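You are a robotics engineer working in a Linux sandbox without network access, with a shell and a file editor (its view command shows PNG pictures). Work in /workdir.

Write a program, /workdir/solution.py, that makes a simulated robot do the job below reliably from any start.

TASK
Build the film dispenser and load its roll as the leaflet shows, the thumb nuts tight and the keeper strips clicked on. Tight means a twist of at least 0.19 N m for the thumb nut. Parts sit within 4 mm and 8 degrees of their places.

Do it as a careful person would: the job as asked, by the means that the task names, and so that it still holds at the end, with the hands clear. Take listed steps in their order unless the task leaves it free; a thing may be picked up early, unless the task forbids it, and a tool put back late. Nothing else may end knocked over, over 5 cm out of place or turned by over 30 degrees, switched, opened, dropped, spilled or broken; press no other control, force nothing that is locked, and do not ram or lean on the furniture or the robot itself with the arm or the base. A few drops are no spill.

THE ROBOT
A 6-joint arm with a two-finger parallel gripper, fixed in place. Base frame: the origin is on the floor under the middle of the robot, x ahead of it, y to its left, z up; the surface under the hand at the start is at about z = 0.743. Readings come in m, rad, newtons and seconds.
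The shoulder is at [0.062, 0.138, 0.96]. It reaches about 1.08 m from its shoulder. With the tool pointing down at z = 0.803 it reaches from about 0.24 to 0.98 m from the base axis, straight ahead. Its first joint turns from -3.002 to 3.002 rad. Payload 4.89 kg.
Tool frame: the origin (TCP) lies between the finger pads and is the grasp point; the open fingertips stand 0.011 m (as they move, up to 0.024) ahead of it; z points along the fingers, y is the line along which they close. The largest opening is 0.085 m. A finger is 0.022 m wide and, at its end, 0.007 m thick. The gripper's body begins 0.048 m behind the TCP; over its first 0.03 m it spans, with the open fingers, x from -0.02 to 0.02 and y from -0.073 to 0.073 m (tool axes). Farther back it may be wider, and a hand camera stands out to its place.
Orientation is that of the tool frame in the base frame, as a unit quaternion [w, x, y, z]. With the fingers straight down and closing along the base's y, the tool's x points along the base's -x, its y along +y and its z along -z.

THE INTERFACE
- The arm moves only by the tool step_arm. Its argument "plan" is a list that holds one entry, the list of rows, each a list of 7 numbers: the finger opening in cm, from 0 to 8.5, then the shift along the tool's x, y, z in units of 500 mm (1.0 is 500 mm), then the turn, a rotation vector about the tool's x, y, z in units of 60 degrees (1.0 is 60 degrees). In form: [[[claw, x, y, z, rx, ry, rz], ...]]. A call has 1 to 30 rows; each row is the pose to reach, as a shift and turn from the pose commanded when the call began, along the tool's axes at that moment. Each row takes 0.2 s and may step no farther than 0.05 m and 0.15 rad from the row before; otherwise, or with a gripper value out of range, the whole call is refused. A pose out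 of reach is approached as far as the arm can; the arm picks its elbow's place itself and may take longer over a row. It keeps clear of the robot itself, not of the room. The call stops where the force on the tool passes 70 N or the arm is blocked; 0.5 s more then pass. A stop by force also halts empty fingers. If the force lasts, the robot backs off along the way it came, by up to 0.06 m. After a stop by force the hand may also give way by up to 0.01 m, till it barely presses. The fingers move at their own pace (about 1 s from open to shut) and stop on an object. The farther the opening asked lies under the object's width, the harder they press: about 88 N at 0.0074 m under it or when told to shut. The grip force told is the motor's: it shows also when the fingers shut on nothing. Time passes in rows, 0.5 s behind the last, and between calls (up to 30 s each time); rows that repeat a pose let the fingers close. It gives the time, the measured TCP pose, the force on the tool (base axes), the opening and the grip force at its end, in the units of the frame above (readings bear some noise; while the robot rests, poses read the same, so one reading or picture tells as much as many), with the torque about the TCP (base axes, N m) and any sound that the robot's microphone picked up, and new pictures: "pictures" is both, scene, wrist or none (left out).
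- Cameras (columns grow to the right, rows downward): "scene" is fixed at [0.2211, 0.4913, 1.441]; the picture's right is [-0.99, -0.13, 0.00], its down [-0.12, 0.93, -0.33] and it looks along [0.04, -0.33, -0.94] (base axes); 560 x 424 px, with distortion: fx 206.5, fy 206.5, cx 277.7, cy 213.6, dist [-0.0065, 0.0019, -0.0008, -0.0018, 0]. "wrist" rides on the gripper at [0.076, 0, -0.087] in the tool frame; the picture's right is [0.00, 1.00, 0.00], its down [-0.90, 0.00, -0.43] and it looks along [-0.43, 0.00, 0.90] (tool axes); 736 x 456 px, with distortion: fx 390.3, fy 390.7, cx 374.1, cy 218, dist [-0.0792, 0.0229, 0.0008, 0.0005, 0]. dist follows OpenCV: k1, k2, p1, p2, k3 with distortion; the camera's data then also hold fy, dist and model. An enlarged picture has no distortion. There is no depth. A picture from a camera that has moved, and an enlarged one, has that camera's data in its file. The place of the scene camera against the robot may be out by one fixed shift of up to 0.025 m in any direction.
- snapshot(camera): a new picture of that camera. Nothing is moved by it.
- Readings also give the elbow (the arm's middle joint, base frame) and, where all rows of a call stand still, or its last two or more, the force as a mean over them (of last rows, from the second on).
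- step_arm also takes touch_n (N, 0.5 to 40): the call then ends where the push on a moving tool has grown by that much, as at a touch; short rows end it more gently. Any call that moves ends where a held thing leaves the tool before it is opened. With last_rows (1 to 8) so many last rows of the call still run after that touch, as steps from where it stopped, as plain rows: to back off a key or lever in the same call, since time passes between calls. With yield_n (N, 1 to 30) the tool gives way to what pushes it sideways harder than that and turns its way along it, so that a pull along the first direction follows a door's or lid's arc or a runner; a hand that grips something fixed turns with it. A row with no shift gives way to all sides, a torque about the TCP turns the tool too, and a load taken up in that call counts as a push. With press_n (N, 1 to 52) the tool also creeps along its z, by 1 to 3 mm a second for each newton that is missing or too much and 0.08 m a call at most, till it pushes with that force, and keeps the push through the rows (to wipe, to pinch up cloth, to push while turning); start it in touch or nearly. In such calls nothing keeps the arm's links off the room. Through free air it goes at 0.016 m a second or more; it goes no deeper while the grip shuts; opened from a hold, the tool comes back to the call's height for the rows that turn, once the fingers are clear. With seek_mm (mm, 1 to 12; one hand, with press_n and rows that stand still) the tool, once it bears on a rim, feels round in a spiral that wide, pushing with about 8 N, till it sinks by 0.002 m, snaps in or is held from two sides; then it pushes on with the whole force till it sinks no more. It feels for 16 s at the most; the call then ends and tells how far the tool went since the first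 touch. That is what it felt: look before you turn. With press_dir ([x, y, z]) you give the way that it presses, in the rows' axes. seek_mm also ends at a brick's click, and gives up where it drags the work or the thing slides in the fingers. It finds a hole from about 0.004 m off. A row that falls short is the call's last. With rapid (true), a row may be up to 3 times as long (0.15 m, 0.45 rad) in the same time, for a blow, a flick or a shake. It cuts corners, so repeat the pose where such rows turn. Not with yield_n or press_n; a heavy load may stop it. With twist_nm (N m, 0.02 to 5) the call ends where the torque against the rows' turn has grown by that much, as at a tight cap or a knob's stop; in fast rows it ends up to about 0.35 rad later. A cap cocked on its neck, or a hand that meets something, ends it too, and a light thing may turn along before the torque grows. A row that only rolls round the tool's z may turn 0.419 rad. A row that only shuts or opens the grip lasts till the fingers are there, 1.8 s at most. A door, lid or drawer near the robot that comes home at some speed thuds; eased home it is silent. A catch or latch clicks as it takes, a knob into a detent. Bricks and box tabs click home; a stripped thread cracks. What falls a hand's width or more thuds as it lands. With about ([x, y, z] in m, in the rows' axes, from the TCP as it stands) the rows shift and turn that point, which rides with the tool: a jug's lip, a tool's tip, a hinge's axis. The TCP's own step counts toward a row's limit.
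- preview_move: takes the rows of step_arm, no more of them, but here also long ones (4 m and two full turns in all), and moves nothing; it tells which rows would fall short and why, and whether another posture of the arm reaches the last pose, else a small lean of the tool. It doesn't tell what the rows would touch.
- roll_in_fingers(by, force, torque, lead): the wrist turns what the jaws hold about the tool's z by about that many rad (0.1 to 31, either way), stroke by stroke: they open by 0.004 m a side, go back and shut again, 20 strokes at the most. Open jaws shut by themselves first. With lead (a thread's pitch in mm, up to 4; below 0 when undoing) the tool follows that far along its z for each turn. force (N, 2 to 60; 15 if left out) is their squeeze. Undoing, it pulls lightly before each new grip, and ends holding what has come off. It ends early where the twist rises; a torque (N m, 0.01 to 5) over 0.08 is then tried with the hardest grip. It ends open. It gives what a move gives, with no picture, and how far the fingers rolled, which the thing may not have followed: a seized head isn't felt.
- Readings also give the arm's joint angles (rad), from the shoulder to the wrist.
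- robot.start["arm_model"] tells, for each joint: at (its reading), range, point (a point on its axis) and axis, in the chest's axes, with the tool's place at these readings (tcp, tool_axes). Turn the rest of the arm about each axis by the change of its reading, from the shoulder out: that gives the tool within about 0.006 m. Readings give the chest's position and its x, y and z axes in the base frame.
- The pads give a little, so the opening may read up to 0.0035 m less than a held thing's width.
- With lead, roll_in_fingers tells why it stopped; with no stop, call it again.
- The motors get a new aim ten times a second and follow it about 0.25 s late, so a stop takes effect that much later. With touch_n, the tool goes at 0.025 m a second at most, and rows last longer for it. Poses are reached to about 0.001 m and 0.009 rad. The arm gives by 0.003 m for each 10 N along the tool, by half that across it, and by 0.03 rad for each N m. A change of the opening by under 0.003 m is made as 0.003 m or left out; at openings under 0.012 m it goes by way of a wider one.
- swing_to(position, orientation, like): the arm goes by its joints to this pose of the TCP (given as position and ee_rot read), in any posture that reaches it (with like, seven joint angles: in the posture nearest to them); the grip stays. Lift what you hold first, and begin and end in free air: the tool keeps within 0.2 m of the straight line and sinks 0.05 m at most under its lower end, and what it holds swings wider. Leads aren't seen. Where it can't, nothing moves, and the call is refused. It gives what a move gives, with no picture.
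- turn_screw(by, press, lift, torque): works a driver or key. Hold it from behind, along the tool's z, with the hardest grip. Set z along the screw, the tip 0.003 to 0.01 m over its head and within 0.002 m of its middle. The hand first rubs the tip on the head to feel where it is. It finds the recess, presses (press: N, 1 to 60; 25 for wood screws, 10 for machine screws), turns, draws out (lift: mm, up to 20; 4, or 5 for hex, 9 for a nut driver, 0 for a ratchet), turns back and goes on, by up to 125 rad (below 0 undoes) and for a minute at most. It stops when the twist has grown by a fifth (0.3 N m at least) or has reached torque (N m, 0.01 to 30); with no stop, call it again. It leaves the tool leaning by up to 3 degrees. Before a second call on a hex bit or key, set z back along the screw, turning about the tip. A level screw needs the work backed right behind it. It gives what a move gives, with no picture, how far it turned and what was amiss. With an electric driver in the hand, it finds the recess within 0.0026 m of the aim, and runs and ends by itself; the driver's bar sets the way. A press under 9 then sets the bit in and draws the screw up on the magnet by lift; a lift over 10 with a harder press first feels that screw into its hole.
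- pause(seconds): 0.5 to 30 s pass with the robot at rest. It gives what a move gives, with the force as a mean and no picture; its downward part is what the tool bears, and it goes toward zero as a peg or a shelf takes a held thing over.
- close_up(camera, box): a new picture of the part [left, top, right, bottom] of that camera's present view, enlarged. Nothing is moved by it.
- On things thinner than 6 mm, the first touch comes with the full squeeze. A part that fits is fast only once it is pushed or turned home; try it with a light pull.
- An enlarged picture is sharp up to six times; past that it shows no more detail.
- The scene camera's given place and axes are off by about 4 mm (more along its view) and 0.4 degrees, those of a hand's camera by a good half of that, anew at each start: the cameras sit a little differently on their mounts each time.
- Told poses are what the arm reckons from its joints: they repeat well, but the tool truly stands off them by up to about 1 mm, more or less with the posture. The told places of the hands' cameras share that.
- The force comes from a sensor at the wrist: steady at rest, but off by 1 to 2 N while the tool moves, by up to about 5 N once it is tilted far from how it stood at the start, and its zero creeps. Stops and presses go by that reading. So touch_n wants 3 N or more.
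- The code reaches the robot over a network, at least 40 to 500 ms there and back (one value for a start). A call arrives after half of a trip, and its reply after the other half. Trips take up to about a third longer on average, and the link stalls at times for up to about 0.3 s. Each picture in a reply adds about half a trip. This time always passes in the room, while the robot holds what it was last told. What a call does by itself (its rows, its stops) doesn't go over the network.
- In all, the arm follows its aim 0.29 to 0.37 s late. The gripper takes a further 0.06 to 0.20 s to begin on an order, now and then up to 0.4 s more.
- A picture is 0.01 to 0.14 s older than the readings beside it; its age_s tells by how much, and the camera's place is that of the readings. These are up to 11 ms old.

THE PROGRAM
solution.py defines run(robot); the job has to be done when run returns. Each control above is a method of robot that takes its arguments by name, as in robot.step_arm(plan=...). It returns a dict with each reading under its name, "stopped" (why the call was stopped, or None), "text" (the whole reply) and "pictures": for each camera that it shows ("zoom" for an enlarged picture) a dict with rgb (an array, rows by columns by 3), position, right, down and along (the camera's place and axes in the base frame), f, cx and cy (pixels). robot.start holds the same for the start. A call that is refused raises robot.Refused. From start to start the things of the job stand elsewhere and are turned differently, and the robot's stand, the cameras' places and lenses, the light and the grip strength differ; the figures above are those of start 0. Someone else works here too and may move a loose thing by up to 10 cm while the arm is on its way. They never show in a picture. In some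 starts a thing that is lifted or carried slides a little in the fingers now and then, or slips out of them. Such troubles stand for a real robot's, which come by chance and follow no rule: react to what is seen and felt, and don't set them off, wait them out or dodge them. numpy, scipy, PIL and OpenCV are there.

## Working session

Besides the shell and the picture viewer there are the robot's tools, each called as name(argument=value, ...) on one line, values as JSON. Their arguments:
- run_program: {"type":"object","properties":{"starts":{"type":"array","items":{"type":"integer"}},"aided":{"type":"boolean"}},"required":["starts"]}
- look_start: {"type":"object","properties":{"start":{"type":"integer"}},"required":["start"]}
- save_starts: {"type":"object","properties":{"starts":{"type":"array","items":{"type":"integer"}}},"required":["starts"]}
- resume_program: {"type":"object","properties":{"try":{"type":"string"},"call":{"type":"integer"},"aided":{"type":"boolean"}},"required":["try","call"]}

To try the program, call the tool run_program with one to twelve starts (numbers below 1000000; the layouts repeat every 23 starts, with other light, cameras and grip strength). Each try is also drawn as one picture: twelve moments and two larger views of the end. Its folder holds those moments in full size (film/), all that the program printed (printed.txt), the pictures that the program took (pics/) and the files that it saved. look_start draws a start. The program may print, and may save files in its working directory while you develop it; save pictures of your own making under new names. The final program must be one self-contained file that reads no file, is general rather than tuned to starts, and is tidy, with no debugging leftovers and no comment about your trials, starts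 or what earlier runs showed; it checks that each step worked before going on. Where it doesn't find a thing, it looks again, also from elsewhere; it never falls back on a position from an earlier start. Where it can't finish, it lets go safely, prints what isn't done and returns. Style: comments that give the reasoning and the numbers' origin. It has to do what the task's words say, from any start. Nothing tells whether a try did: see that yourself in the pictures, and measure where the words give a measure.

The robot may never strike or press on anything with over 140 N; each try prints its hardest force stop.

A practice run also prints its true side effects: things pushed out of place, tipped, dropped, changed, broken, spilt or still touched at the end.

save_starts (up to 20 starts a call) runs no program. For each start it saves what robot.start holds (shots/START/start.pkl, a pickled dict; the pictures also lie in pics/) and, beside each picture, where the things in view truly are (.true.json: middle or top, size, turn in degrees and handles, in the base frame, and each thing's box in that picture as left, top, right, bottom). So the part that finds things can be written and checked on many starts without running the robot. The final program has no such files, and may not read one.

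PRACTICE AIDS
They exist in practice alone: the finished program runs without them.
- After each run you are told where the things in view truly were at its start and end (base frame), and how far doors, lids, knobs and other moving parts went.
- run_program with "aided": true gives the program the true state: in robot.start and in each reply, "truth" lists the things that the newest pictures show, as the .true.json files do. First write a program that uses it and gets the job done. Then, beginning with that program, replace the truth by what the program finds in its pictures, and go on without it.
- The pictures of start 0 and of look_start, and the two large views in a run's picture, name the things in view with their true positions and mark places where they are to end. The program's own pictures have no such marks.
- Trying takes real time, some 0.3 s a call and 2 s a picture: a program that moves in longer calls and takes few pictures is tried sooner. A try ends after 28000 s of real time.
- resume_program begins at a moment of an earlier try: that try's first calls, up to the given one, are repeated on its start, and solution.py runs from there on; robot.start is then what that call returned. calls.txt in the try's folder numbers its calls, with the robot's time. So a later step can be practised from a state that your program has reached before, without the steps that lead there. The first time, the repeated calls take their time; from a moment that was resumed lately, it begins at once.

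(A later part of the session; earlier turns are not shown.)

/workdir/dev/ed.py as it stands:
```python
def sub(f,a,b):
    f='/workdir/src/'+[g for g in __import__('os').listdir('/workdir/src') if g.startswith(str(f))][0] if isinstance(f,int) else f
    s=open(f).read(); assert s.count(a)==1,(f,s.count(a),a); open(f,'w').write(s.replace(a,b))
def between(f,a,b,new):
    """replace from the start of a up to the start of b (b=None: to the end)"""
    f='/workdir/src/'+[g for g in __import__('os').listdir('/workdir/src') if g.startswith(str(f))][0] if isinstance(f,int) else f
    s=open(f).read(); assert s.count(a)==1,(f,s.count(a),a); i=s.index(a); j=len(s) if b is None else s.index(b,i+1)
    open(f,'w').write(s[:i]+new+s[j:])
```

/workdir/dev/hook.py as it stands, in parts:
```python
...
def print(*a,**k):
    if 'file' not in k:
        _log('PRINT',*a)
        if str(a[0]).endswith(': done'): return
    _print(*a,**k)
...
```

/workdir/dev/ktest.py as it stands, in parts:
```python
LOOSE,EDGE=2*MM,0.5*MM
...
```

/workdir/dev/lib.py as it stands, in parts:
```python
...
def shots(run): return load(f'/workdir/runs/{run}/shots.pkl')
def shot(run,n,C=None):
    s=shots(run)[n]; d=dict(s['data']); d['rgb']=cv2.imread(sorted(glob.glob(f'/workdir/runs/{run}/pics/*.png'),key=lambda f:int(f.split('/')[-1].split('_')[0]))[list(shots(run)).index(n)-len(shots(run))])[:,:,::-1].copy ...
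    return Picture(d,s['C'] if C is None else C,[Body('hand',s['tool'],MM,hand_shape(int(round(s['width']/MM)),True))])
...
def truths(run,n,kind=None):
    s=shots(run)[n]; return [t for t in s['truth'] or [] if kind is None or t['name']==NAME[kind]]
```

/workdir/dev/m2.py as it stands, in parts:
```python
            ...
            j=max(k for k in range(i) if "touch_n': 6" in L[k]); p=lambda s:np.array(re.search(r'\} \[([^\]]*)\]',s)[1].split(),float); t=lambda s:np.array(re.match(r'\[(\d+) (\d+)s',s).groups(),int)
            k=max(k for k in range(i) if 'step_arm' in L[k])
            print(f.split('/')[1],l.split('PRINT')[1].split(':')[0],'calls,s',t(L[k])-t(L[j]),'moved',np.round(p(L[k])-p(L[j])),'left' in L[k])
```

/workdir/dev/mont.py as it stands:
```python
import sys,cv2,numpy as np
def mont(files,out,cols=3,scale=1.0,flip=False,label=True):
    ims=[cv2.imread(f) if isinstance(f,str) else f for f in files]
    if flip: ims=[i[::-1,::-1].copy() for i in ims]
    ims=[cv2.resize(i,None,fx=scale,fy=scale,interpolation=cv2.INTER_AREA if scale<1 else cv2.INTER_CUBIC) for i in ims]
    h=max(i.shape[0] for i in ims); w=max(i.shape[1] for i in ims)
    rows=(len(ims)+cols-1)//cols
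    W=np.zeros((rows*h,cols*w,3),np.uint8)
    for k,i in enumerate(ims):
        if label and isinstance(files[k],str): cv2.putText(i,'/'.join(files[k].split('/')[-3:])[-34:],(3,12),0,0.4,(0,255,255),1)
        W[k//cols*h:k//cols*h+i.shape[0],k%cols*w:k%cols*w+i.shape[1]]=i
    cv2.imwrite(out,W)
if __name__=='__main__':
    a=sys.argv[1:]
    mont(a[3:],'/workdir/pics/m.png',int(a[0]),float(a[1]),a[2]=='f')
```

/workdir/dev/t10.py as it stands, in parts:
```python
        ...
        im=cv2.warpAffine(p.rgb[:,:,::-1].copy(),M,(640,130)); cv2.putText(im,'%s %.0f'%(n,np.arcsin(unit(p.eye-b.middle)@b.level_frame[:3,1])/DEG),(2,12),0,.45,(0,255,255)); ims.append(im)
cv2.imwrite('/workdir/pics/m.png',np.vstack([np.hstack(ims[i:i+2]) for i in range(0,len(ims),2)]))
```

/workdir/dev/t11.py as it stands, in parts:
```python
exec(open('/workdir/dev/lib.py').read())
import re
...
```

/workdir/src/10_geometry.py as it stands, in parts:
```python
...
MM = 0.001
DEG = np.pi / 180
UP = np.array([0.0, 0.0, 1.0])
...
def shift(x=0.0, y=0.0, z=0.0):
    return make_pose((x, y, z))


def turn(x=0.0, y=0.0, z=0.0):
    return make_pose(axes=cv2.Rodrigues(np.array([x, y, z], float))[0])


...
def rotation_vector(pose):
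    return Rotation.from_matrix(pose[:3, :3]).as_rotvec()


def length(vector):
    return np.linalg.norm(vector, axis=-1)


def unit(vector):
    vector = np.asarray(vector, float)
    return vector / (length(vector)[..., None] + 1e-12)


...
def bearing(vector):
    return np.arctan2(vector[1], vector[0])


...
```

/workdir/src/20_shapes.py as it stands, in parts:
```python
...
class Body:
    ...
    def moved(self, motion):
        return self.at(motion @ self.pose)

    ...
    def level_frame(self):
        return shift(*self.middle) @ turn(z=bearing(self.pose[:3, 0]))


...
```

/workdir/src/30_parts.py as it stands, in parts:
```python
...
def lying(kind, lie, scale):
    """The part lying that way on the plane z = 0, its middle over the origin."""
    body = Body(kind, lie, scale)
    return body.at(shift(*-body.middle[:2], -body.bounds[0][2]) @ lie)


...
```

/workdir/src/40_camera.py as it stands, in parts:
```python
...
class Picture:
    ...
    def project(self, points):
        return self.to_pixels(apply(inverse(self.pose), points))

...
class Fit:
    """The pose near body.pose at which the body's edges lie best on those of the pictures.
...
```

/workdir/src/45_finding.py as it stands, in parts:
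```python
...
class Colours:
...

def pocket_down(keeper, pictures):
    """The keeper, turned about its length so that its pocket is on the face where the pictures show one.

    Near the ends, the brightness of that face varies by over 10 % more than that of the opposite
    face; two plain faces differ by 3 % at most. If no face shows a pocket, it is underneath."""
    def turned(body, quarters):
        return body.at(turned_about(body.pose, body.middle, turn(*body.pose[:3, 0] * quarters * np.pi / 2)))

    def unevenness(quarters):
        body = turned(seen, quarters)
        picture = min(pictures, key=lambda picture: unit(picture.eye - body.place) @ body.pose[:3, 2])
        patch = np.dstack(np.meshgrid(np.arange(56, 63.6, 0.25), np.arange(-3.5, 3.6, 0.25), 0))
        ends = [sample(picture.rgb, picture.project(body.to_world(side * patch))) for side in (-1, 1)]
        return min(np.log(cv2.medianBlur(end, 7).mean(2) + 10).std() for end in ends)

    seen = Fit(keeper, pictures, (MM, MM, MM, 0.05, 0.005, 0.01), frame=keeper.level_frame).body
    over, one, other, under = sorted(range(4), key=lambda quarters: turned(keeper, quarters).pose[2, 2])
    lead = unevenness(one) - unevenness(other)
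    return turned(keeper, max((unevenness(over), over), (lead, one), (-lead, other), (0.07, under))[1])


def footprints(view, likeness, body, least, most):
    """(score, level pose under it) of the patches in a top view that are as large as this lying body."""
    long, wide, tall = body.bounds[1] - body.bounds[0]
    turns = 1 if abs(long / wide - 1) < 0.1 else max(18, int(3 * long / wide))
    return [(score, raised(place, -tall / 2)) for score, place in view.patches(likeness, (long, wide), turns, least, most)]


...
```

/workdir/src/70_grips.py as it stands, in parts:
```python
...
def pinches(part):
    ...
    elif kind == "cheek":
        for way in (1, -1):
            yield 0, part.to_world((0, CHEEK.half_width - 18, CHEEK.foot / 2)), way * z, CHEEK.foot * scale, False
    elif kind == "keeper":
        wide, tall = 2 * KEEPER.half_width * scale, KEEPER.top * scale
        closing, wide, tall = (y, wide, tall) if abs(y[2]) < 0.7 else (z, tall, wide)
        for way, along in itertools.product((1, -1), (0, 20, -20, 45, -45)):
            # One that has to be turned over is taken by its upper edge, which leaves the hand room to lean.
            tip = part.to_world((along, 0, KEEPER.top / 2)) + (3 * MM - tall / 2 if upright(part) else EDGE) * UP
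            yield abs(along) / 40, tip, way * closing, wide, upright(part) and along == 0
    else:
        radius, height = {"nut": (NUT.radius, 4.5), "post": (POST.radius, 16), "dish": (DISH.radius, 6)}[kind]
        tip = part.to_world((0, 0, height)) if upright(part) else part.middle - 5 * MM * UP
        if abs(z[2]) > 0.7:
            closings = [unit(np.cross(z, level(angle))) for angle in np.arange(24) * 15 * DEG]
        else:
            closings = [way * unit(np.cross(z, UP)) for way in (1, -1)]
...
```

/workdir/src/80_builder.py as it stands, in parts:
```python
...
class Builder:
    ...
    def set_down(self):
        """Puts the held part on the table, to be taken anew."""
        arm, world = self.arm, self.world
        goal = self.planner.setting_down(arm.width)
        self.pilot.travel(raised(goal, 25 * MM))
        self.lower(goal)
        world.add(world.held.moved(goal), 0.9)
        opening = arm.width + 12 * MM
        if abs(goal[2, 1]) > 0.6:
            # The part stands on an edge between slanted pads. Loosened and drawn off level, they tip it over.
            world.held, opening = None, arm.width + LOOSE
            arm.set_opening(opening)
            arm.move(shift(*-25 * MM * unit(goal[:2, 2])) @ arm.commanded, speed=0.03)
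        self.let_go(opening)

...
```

run_program(starts=[10,13,17,5], aided=true)

```text
start 10: the program ran to its end; ended at 189 s after 113 calls; force stops 0; side effects: none; picture: runs/033_start10/film.png
truly, at the start (base frame, m): dispenser base middle [0.731, 0.51, 0.761], turned 134.0 degrees; side cheek middle [0.579, 0.736, 0.769], turned 138.0 degrees; side cheek middle [0.515, 0.89, 0.769], turned -48.0 degrees; cradle roller middle [0.897, 0.246, 0.766], turned -44.0 degrees; guide bar middle [0.826, 0.173, 0.76], turned -44.0 degrees; cradle roller middle [0.938, 0.288, 0.766], turned -44.0 degrees; guide bar middle [0.8, 0.117, 0.751], turned 138.0 degrees; narrow film roll middle [1.05, 0.28, 0.776], turned 144.0 degrees; dish post middle [0.579, 0.638, 0.764], turned -70.0 degrees; cup dish middle [0.408, 0.573, 0.757], turned 164.0 degrees; thumb nut middle [0.352, 0.761, 0.753], turned 148.0 degrees; thumb nut middle [0.364, 0.684, 0.753], turned 29.0 degrees; thumb nut middle [0.276, 0.667, 0.753], turned -27.0 degrees; thumb nut middle [0.457, 0.436, 0.753], turned 1.0 degrees; keeper strip middle [0.518, 0.457, 0.751], turned 43.0 degrees; keeper strip middle [0.595, 0.332, 0.751], turned 164.0 degrees
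truly, at the end (base frame, m): 
Not done: left cheek, right cheek, rear left nut, front left nut, rear right nut, front right nut, rear roller, front roller, rear bar, front bar, left keeper, right keeper, film roll, post, dish
Traceback (most recent call last):
  File "solution.py", line 2240, in run
    try: _run(_Robot(robot))
         ~~~~^^^^^^^^^^^^^^^
  File "solution.py", line 2165, in run
    builder.build()
    ~~~~~~~~~~~~~^^
  File "solution.py", line 2254, in _build
    t=min((t for sh in list(_S.shots.values())[-4:] for t in sh['truth'] or [] if t['name']=='keeper strip'),key=lambda t:length(part.middle-t['centre']))
ValueError: min() iterable argument is empty

calls 113 clock 189.1 wall 129 cpu 26

start 13: the program ran to its end; ended at 754 s after 437 calls; force stops 0; side effects: none; picture: runs/033_start13/film.png
truly, at the start (base frame, m): dispenser base middle [0.61, -0.298, 0.761], turned -128.0 degrees; side cheek middle [0.786, -0.144, 0.768], turned -129.0 degrees; side cheek middle [0.96, -0.1, 0.768], turned 156.0 degrees; cradle roller middle [0.543, -0.74, 0.762], turned 129.0 degrees; guide bar middle [0.384, -0.501, 0.763], turned -139.0 degrees; cradle roller middle [0.282, -0.41, 0.757], turned -120.0 degrees; guide bar middle [0.416, -0.538, 0.763], turned -139.0 degrees; narrow film roll middle [0.657, -0.492, 0.767], turned -123.0 degrees; dish post middle [0.89, 0.022, 0.764], turned 67.0 degrees; cup dish middle [0.7, -0.035, 0.757], turned 5.0 degrees; thumb nut middle [0.765, 0.059, 0.755], turned 52.0 degrees; thumb nut middle [0.961, 0.047, 0.755], turned -33.0 degrees; thumb nut middle [0.885, -0.035, 0.755], turned -89.0 degrees; thumb nut middle [0.832, 0.08, 0.755], turned -173.0 degrees; keeper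 strip middle [0.566, -0.096, 0.752], turned -43.0 degrees; keeper strip middle [0.456, -0.248, 0.752], turned -39.0 degrees
truly, at the end (base frame, m): dispenser base middle [0.61, -0.298, 0.761], turned -128.0 degrees; side cheek middle [0.786, -0.144, 0.768], turned -129.0 degrees; side cheek middle [0.96, -0.1, 0.768], turned 156.0 degrees; cradle roller middle [0.543, -0.74, 0.762], turned 129.0 degrees; guide bar middle [0.384, -0.501, 0.763], turned -139.0 degrees; cradle roller middle [0.282, -0.41, 0.757], turned -120.0 degrees; guide bar middle [0.416, -0.538, 0.763], turned -139.0 degrees; narrow film roll middle [0.657, -0.492, 0.767], turned -123.0 degrees; dish post middle [0.89, 0.022, 0.764], turned 67.0 degrees; cup dish middle [0.7, -0.035, 0.757], turned 5.0 degrees; thumb nut middle [0.765, 0.059, 0.755], turned 52.0 degrees; thumb nut middle [0.961, 0.047, 0.755], turned -33.0 degrees; thumb nut middle [0.885, -0.035, 0.755], turned -89.0 degrees; thumb nut middle [0.832, 0.08, 0.755], turned -173.0 degrees; keeper strip middle [0.566, -0.096, 0.752], turned -43.0 degrees; keeper strip middle [0.189, -0.591, 0.753], turned 150.0 degrees
0 f 90 f 180 [2.5 2.0 4] 90(seen 0) f 0 f 0 f 90 f 180 [1.5 0.5 9] 90 [2.5 2.0 4] the keeper slipped out of the fingers 90 [1.5 2.0 4] 0 f 0 f 90 f 180 [2.5 0.5 9]
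The dispenser is built and loaded.
calls 437 clock 753.8 wall 436 cpu 55

start 17: the program ran to its end; ended at 597 s after 290 calls; force stops 0; side effects: none; picture: runs/033_start17/film.png
truly, at the start (base frame, m): dispenser base middle [0.648, 0.358, 0.757], turned -38.0 degrees; side cheek middle [0.519, 0.567, 0.765], turned -31.0 degrees; side cheek middle [0.417, 0.665, 0.765], turned 48.0 degrees; cradle roller middle [0.885, 0.151, 0.763], turned -39.0 degrees; guide bar middle [0.763, 0.06, 0.748], turned -58.0 degrees; cradle roller middle [0.92, 0.194, 0.763], turned -39.0 degrees; guide bar middle [0.853, 0.11, 0.757], turned -39.0 degrees; narrow film roll middle [0.991, 0.373, 0.764], turned 141.0 degrees; dish post middle [0.296, 0.542, 0.761], turned -59.0 degrees; cup dish middle [0.384, 0.444, 0.753], turned -41.0 degrees; thumb nut middle [0.66, 0.552, 0.75], turned -150.0 degrees; thumb nut middle [0.353, 0.586, 0.75], turned 47.0 degrees; thumb nut middle [0.541, 0.693, 0.75], turned -100.0 degrees; keeper strip middle [0.47, 0.315, 0.748], turned 50.0 degrees; keeper strip middle [0.462, 0.268, 0.748], turned 47.0 degrees
truly, at the end (base frame, m): 
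Not done: left cheek, right cheek, rear left nut, front left nut, rear right nut, front right nut, rear roller, front roller, rear bar, front bar, left keeper, right keeper, film roll, post, dish
Traceback (most recent call last):
  File "solution.py", line 2240, in run
    try: _run(_Robot(robot))
         ~~~~^^^^^^^^^^^^^^^
  File "solution.py", line 2165, in run
    builder.build()
    ~~~~~~~~~~~~~^^
  File "solution.py", line 2254, in _build
    t=min((t for sh in list(_S.shots.values())[-4:] for t in sh['truth'] or [] if t['name']=='keeper strip'),key=lambda t:length(part.middle-t['centre']))
ValueError: min() iterable argument is empty

calls 290 clock 596.5 wall 349 cpu 41

start 5: the program ran to its end; ended at 203 s after 116 calls; force stops 0; side effects: none; picture: runs/033_start5/film.png
truly, at the start (base frame, m): dispenser base middle [0.704, 0.384, 0.748], turned -35.0 degrees; side cheek middle [0.519, 0.621, 0.755], turned 133.0 degrees; side cheek middle [0.655, 0.78, 0.755], turned 104.0 degrees; cradle roller middle [0.964, 0.192, 0.753], turned -37.0 degrees; guide bar middle [0.891, 0.024, 0.738], turned 124.0 degrees; cradle roller middle [0.996, 0.235, 0.753], turned -37.0 degrees; guide bar middle [0.935, 0.153, 0.747], turned -37.0 degrees; narrow film roll middle [1.048, 0.36, 0.758], turned -119.0 degrees; dish post middle [0.345, 0.533, 0.751], turned -139.0 degrees; cup dish middle [0.391, 0.467, 0.743], turned 46.0 degrees; thumb nut middle [0.309, 0.707, 0.74], turned -73.0 degrees; thumb nut middle [0.313, 0.613, 0.74], turned -116.0 degrees; thumb nut middle [0.43, 0.386, 0.74], turned 175.0 degrees; thumb nut middle [0.39, 0.568, 0.74], turned 45.0 degrees; keeper strip middle [0.575, 0.561, 0.738], turned 147.0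 degrees; keeper strip middle [0.622, 0.249, 0.738], turned 53.0 degrees
truly, at the end (base frame, m): 
Not done: left cheek, right cheek, rear left nut, front left nut, rear right nut, front right nut, rear roller, front roller, rear bar, front bar, left keeper, right keeper, film roll, post, dish
Traceback (most recent call last):
  File "solution.py", line 2240, in run
    try: _run(_Robot(robot))
         ~~~~^^^^^^^^^^^^^^^
  File "solution.py", line 2165, in run
    builder.build()
    ~~~~~~~~~~~~~^^
  File "solution.py", line 2254, in _build
    t=min((t for sh in list(_S.shots.values())[-4:] for t in sh['truth'] or [] if t['name']=='keeper strip'),key=lambda t:length(part.middle-t['centre']))
ValueError: min() iterable argument is empty

calls 116 clock 203.0 wall 142 cpu 29
```

```bash
cd /workdir; grep -E "TILT|open|lower|touch_n': 4.5" runs/033_start13/log.txt | grep -v grip | sed -E "s/step_arm //; s/\[[^[]*'heard/ HEARD/; s/\['stopped in row [0-9]+: the force on the tool changed.*/TOUCH/; s/\[\[.*//" | cut -c1-130 | sed -n 13,48p; cat > dev/t12.py <<'E'
exec(open('/workdir/dev/lib.py').read())
ims=[]
for run in sys.argv[1:]:
    S=shots(run); N=[n for n in S if n>52 and 'dist' not in S[n]['data']]
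    for n,m in zip(N[::2],N[1::2]):
        T=truths(run,n,'keeper')+truths(run,m,'keeper')
        if not T: continue
        ps=[shot(run,n),shot(run,m)]; t=min(T,key=lambda t:length(ps[0].project(np.array(t['centre']))-ps[0].size/2)); sc=S[n]['base'][2]; c=np.array(t['centre'])
        place=shift(*c-6*sc*UP)@turn(z=bearing(ps[0].eye-ps[1].eye)+np.pi/2)
        b=Fit(lying('keeper',turn(),sc).moved(place),ps,(MM,MM,0,0,0,0.1),(),place).body
        print(run,n,t['tilt'],np.round(np.arccos(pocket_down(b,ps).pose[2,2].clip(-1,1))/DEG),[round(np.arcsin(unit(p.eye-b.middle)@b.level_frame[:3,1])/DEG) for p in ps])
        if t['tilt']==90:
          for p in ps:
            c=p.project(b.middle); e=p.project(b.middle+0.08*b.pose[:3,0])-c; e=e if e[0]>0 else -e
            M=cv2.getRotationMatrix2D(tuple(c),bearing(e)/DEG,320/length(e)); M[:,2]+=np.array([320,65])-c
            im=cv2.warpAffine(p.rgb[:,:,::-1].copy(),M,(640,130)); cv2.putText(im,str(n),(2,12),0,.45,(0,255,255)); ims.append(im)
cv2.imwrite('/workdir/pics/m.png',np.vstack([np.hstack(ims[i:i+2]) for i in range(0,len(ims),2)]))
E
python3 dev/t12.py 033_start13 033_start17 033_start5 033_start10
```

```text
[128 224s]  open 9.1 -> 13.2 25.5 [ 187.7 -562.7  778.5] [-0.7  1.1 -1.4]
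[131 232s]    {'touch_n': 4.5} [ 211.2 -585.9  773.7] F [2.1 0.2 1. ] Mz -0.13 w 0.0132 24.9 TOUCH
[131 232s]  lower short -0.7
[132 233s]  open 15.7 -> 16.0 0.5 [ 211.2 -585.8  773.7] [-0.   0.4  0.8]
[134 236s]  open 15.7 -> 16.0 0.1 [ 233.3 -573.6  773.8] [-0.4 -0.2  0.2]
[135 238s] TILT 135
[155 271s]  open 2.9 -> 12.0 55.9 [ 201.7 -590.4  777. ] [ 0.6 -0.  -0.4]
[158 277s]    {'touch_n': 4.5} [ 216.5 -585.3  773.4] F [ 1.7 -0.1  0.1] Mz -0.11 w 0.012 55.4 TOUCH
[158 277s]  lower short -1.0
[159 278s]  open 14.5 -> 14.8 0.1 [ 216.5 -585.3  773.4] [-0.2 -0.4 -0.7]
[161 281s]  open 14.5 -> 14.8 0.1 [ 238.6 -573.2  773. ] [-0.6 -1.1  0.3]
[162 283s] TILT 48
[186 321s]  open 7.9 -> 13.2 38.9 [ 208.1 -589.2  777.1] [ 0.7  0.2 -0.2]
[189 328s]    {'touch_n': 4.5} [ 222.7 -584.2  774.5] F [2.8 0.3 1.5] Mz -0.13 w 0.0132 38.4 TOUCH
[189 328s]  lower short -0.5
[190 330s]  open 15.7 -> 16.0 0.0 [ 222.7 -584.1  774.4] [1.5 0.3 0.7]
[192 332s]  open 15.7 -> 16.0 0.1 [ 244.7 -571.2  774.1] [-0.3  0.5  0.7]
[193 334s] TILT 51
[214 370s]  open 2.9 -> 13.2 59.5 [ 204.1 -595.2  777.4] [ 0.1 -0.1  0.4]
[217 377s]    {'touch_n': 4.5} [ 190.  -584.9  774.4] F [-3.2 -0.2  2.1] Mz 0.18 w 0.0132 59.6 TOUCH
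[217 377s]  lower short -0.6
[218 379s]  open 14.7 -> 14.8 1.0 [ 190.2 -584.7  775.1] [ 0.2 -0.1  1.7]
[220 382s]  open 14.7 -> 14.8 0.1 [ 169.  -572.5  775. ] [ 0.1  0.1 -0.1]
[221 383s] TILT 51
[242 417s]  open 7.9 -> 12.0 26.5 [ 197.3 -589.9  777.7] [-0.9  0.4 -0.3]
[245 424s]    {'touch_n': 4.5} [ 180.1 -594.5  773.5] F [-1.9  0.2  0.1] Mz 0.0 w 0.012 26.4 TOUCH
[245 424s]  lower short -0.9
[246 426s]  open 13.5 -> 13.2 0.0 [ 180.1 -594.5  773.5] [ 0.3 -0.  -0.2]
[248 428s]  open 13.5 -> 13.2 0.1 [ 155.6 -593.8  773.7] [ 0.4  0.1 -1. ]
[249 430s] TILT 48
[271 466s]  open 4.1 -> 13.2 49.7 [ 190.4 -594.1  776.6] [-0.4  0.3 -0.4]
[274 473s]    {'touch_n': 4.5} [ 176.8 -588.2  773.8] F [-1.5 -0.4  1. ] Mz 0.1 w 0.0132 49.4 TOUCH
[274 473s]  lower short -1.2
[275 474s]  open 14.7 -> 14.8 0.1 [ 176.8 -588.1  773.7] [-0.2 -0.2  0.3]
[277 477s]  open 14.7 -> 14.8 0.0 [ 154.9 -574.8  773.9] [-0.2  0.2 -0.4]
[278 478s] TILT 141
033_start13 56 0 0.0 [-44, 43]
033_start13 86 90 90.0 [-43, 44]
033_start13 112 180 180.0 [-42, 44]
033_start13 143 90 0.0 [-44, 44]
033_start13 170 0 0.0 [-44, 44]
033_start13 201 0 0.0 [-44, 44]
033_start13 229 90 90.0 [-44, 44]
033_start13 257 180 180.0 [-44, 44]
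033_start13 286 90 90.0 [-44, 44]
033_start13 308 90 90.0 [-44, 44]
033_start13 336 0 0.0 [-44, 44]
033_start13 363 0 0.0 [-44, 44]
033_start13 388 90 90.0 [-44, 44]
033_start13 416 180 180.0 [-44, 44]
033_start17 56 0 0.0 [-44, 44]
033_start17 88 90 90.0 [-43, 44]
033_start17 118 180 180.0 [-44, 44]
033_start17 145 90 90.0 [-44, 44]
033_start17 173 0 0.0 [-44, 44]
033_start17 200 90 90.0 [-43, 44]
033_start17 226 90 90.0 [-44, 44]
033_start17 256 180 180.0 [-44, 44]
033_start5 60 0 0.0 [-45, 45]
033_start5 87 90 0.0 [-44, 45]
033_start10 58 0 0.0 [-45, 44]
033_start10 84 90 90.0 [-44, 41]
```

View /workdir/pics/m.png

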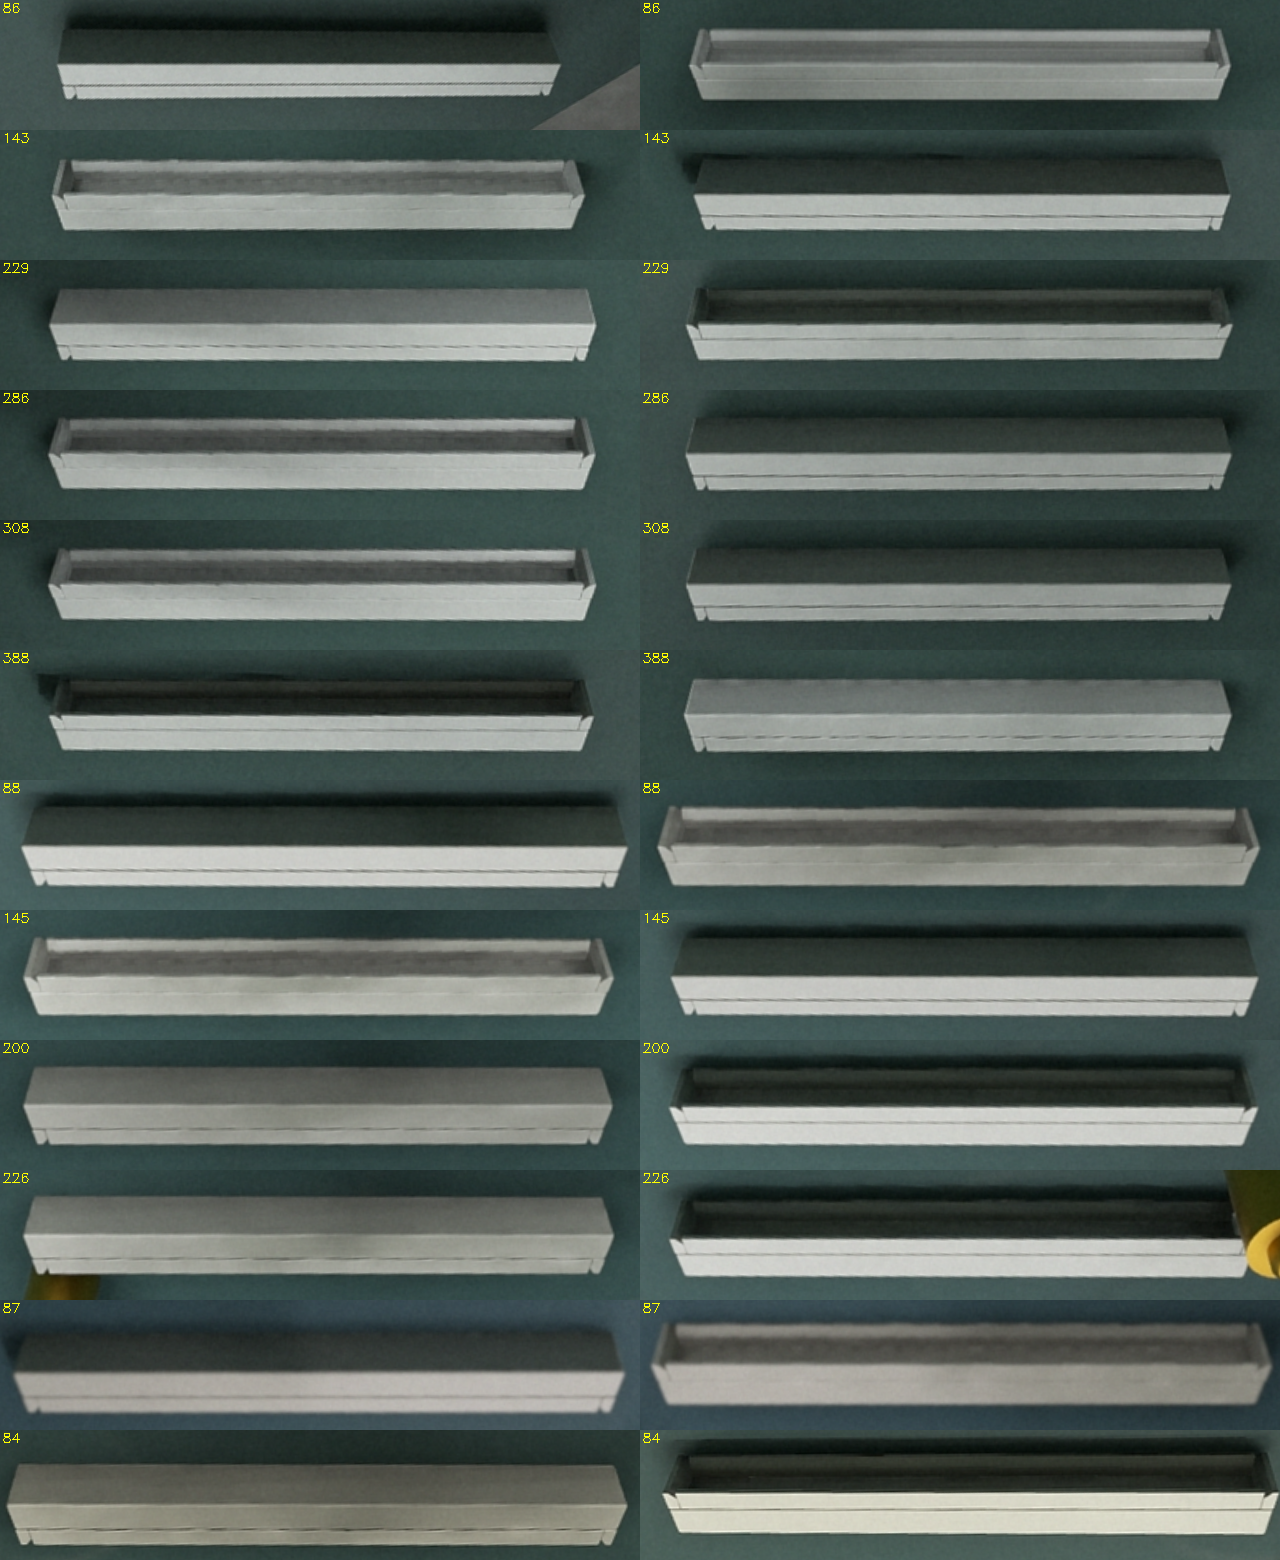

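```bash
cd /workdir; cat > dev/t12.py <<'E'
exec(open('/workdir/dev/lib.py').read())
import inspect
src=open('/workdir/src/45_finding.py').read(); src=src[src.index('def pocket_down'):src.index('def footprints')]
exec(src.replace('    return turned(keeper, max(','    U[:]=unevenness(over),*sorted((unevenness(one),unevenness(other)))\n    return turned(keeper, max('))
U=np.zeros(3); R=collections.defaultdict(list)
for run in sys.argv[1:]:
    S=shots(run); N=[n for n in S if n>52 and 'dist' not in S[n]['data']]
    for n,m in zip(N[::2],N[1::2]):
        T=truths(run,n,'keeper')+truths(run,m,'keeper')
        if not T: continue
        ps=[shot(run,n),shot(run,m)]; t=min(T,key=lambda t:length(ps[0].project(np.array(t['centre']))-ps[0].size/2)); sc=S[n]['base'][2]; c=np.array(t['centre'])
        place=shift(*c-6*sc*UP)@turn(z=bearing(ps[0].eye-ps[1].eye)+np.pi/2)
        b=Fit(lying('keeper',turn(),sc).moved(place),ps,(MM,MM,0,0,0,0.1),(),place).body
        r=np.round(np.arccos(pocket_down(b,ps).pose[2,2].clip(-1,1))/DEG); R[t['tilt']].append('%.0f/%.0f/%.0f'%tuple(U*1000)+('' if r==t['tilt'] else '!'))
for k in R: print(k,' '.join(R[k]))
E
python3 dev/t12.py 033_start13 033_start17 033_start5 033_start10 032_start{0,1,2,3,4,8}
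```

```text
0 12/43/69 7/36/55 8/37/64 9/31/66 6/42/59 23/37/69 12/43/62 14/27/82 15/33/72 19/53/56 4/33/50 9/36/57 30/38/51 26/42/77 16/47/69
90 24/38/137 12/47/116! 25/29/102 7/40/189 8/40/191 30/26/135 14/35/184 17/42/197 28/38/109 23/37/125 38/35/76! 28/36/119 29/24/131 28/16/253 17/17/249 30/29/154 17/16/256
180 253/48/53 234/84/97 207/60/66 154/44/64 186/71/79 204/76/80 212/76/94 209/64/91 205/67/70 146/48/53 145/47/48 150/32/54 153/37/52 148/63/118 132/50/110 126/55/115 145/58/112
```

```bash
cd /workdir; cp src/45_finding.py /tmp/45.bak; for v in 'np.log(cv2.medianBlur(end, 7).mean(2) + 10).std(1).mean()' 'np.median(np.log(cv2.medianBlur(end, 5).mean(2) + 10).std(1))' 'np.percentile(np.log(cv2.medianBlur(end, 5).mean(2) + 25).std(1),25)'; do cp /tmp/45.bak src/45_finding.py; python3 - "$v" <<'E'
import sys
exec(open('/workdir/dev/ed.py').read())
sub(45,'np.log(cv2.medianBlur(end, 7).mean(2) + 10).std()',sys.argv[1])
E
python3 dev/t12.py 033_start13 033_start17 033_start5 033_start10 032_start{0,1,2,3,4,8} | tr -d '!'; echo; done; cp /tmp/45.bak src/45_finding.py
```

```text
0 9/20/24 6/19/26 6/16/30 8/17/25 5/18/32 13/20/20 12/17/18 12/16/21 14/13/22 7/18/33 3/17/19 7/20/20 12/16/18 8/12/19 9/11/16
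90 6/15/68 9/13/82 7/9/82 4/9/131 4/9/124 14/7/113 11/10/100 15/9/111 12/8/76 12/12/104 6/9/54 8/16/84 9/5/109 12/6/148 9/7/109 9/9/120 5/6/141
180 177/9/15 171/19/23 138/17/24 111/14/18 154/16/18 162/14/20 171/10/21 168/9/20 154/16/17 105/11/17 101/11/13 109/12/15 102/10/10 94/18/23 90/10/22 86/14/22 88/14/20

0 9/17/19 7/22/26 7/17/26 9/16/25 6/15/23 14/16/19 12/12/15 12/15/16 14/14/16 8/17/22 4/14/19 9/15/22 13/11/14 7/10/14 11/11/13
90 6/17/72 11/15/89 6/9/78 4/11/122 4/11/103 8/7/116 12/12/93 16/11/95 10/8/78 15/12/112 5/10/54 5/16/80 4/6/102 8/8/166 6/8/80 3/9/142 3/6/134
180 174/12/19 137/19/21 156/18/24 117/15/17 139/16/20 144/16/20 179/12/15 158/13/22 146/15/19 106/13/17 101/11/12 119/15/15 100/11/13 88/17/24 105/12/23 89/12/24 91/15/24

0 8/9/9 5/8/15 4/6/11 5/5/13 4/10/13 9/10/11 10/9/10 10/10/12 11/10/11 7/9/12 3/9/10 6/12/14 6/7/9 5/7/9 6/7/10
90 4/11/37 6/11/68 4/6/53 3/7/73 3/8/73 6/5/69 11/7/50 10/8/68 8/7/43 8/9/68 3/7/39 4/12/53 3/4/54 4/5/91 5/6/50 3/7/66 2/5/70
180 99/6/13 96/12/13 84/9/15 97/9/12 94/9/10 95/8/11 109/6/10 92/6/13 101/7/13 81/9/10 74/8/8 89/9/12 83/7/9 71/12/15 75/9/15 75/8/17 69/11/14
```

```bash
cd /workdir; cat > /tmp/e.py <<'E'
exec(open('/workdir/dev/ed.py').read())
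sub(45,'np.log(cv2.medianBlur(end, 7).mean(2) + 10).std()','np.median(np.log(cv2.medianBlur(end, 5).mean(2) + 10).std(1))')
between(45,'    Near the ends, the brightness','    def turned(body','''    The pocket's end walls make that face's brightness vary lengthwise by over 5 %, against under
    3 % on a plain face. If no face shows this, the pocket is underneath."""
''')
between(45,'    over, one, other, under','def footprints','''    *open_to_view, under = sorted(range(4), key=lambda quarters: turned(keeper, quarters).pose[2, 2])
    return turned(keeper, max((0.04, under), *((unevenness(quarters), quarters) for quarters in open_to_view))[1])


''')
sub(80,'arm.width + LOOSE','arm.width + 2 * MM')
sub(70,'else EDGE)','else 1.5 * MM)')
E
python3 /tmp/e.py; python3 dev/t12.py 033_start13 033_start5 | grep -c '!'; cat > dev/m3.py <<'E'
exec(open('/workdir/dev/lib.py').read())
import re
for f in sorted(sum((glob.glob('/workdir/runs/'+p+'/log.txt') for p in sys.argv[1:]),[])):
    run=f.split('/')[-2]; L=open(f).read()
    try: S=shots(run)
    except: continue
    N=np.array(list(S)); out=[]
    for n in re.findall(r'\[(\d+) \d+s\]  feel',L)[1:]:
        a,b=N[N<int(n)][-1],N[N>int(n)][1]; out.append('%.1f'%(rotation_vector(inverse(S[a]['base'][1])@S[b]['base'][1])[2]/DEG))
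    g=np.array(re.findall(r"twist_nm.* w ([\d.]+) ([\d.]+) \[\]",L),float); mz=re.findall(r"twist_nm.* Mz (\S+) w .*stopped",L)
    print(run,out,'w-W %.1f..%.1f'%tuple(np.percentile(g[:,0]*1000-23.6*S[N[-1]]['base'][2]*1000,(0,100))),'grip',g[:,1].min(),g[:,1].max(),mz[:6])
E
python3 dev/m3.py '030*' '031*'
```

```text
0
030_start16 ['-0.2', '-0.8', '-0.7', '-0.6'] w-W -0.3..0.7 grip 18.3 32.5 ['-0.12', '-0.11', '-0.1', '-0.05']
030_start20 ['-0.8', '-0.5', '-0.6', '-0.6'] w-W -0.1..0.6 grip 16.6 26.4 ['-0.17', '-0.16', '-0.17', '-0.18']
030_start22 ['0.1', '0.0', '-0.0', '-0.1'] w-W -0.2..0.6 grip 16.7 26.9 ['-0.18', '-0.27', '-0.11', '-0.08']
030_start24 ['-0.0', '0.2', '-0.1', '0.1'] w-W -0.1..0.6 grip 16.3 23.6 ['-0.27', '-0.26', '-0.17', '-0.11']
030_start26 ['0.0', '0.1', '-0.0', '0.0'] w-W 0.1..0.8 grip 19.9 25.3 ['-0.17', '-0.16', '-0.12', '-0.18']
030_start28 ['-0.2', '-0.5', '-0.6', '-0.3'] w-W -0.3..0.9 grip 24.1 36.7 ['-0.15', '-0.15', '-0.17', '-0.14']
030_start29 ['0.2', '0.0', '-0.3', '0.0'] w-W -0.4..0.8 grip 16.7 19.3 ['-0.18', '-0.06', '-0.18', '-0.18']
030_start37 ['0.1', '0.2', '-0.1', '0.1'] w-W -0.2..0.5 grip 14.0 22.7 ['-0.14', '-0.19', '-0.25', '-0.17']
030_start40 ['-0.0', '-0.2', '-0.0', '0.0'] w-W -0.1..0.7 grip 15.2 30.0 ['-0.12', '-0.11', '-0.14', '-0.09']
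030_start9 ['0.1', '-0.3', '-0.6', '0.0'] w-W -0.1..0.6 grip 17.0 19.4 ['-0.13', '-0.18', '-0.14', '-0.1']
031_start11 ['-0.4', '-0.3', '0.1', '0.0'] w-W -0.4..0.8 grip 15.7 21.0 ['-0.08', '-0.07', '-0.24', '-0.1']
031_start14 ['-0.0', '-0.1', '-0.4', '0.2'] w-W -3.1..0.8 grip 0.0 18.5 ['-0.17', '-0.28', '-0.21', '0.01', '0.0', '-0.01']
031_start7 ['-0.1', '-0.2', '0.1', '-0.1'] w-W -0.1..0.8 grip 16.7 21.7 ['-0.17', '-0.22', '-0.2', '-0.2']Traceback (most recent call last):
  File "/workdir/dev/t12.py", line 14, in <module>
    r=np.round(np.arccos(pocket_down(b,ps).pose[2,2].clip(-1,1))/DEG); R[t['tilt']].append('%.0f/%.0f/%.0f'%tuple(U*1000)+('' if r==t['tilt'] else '!'))
                         ~~~~~~~~~~~^^^^^^
  File "<string>", line 18, in pocket_down
NameError: name 'over' is not defined. Did you mean: 'cover'?
```

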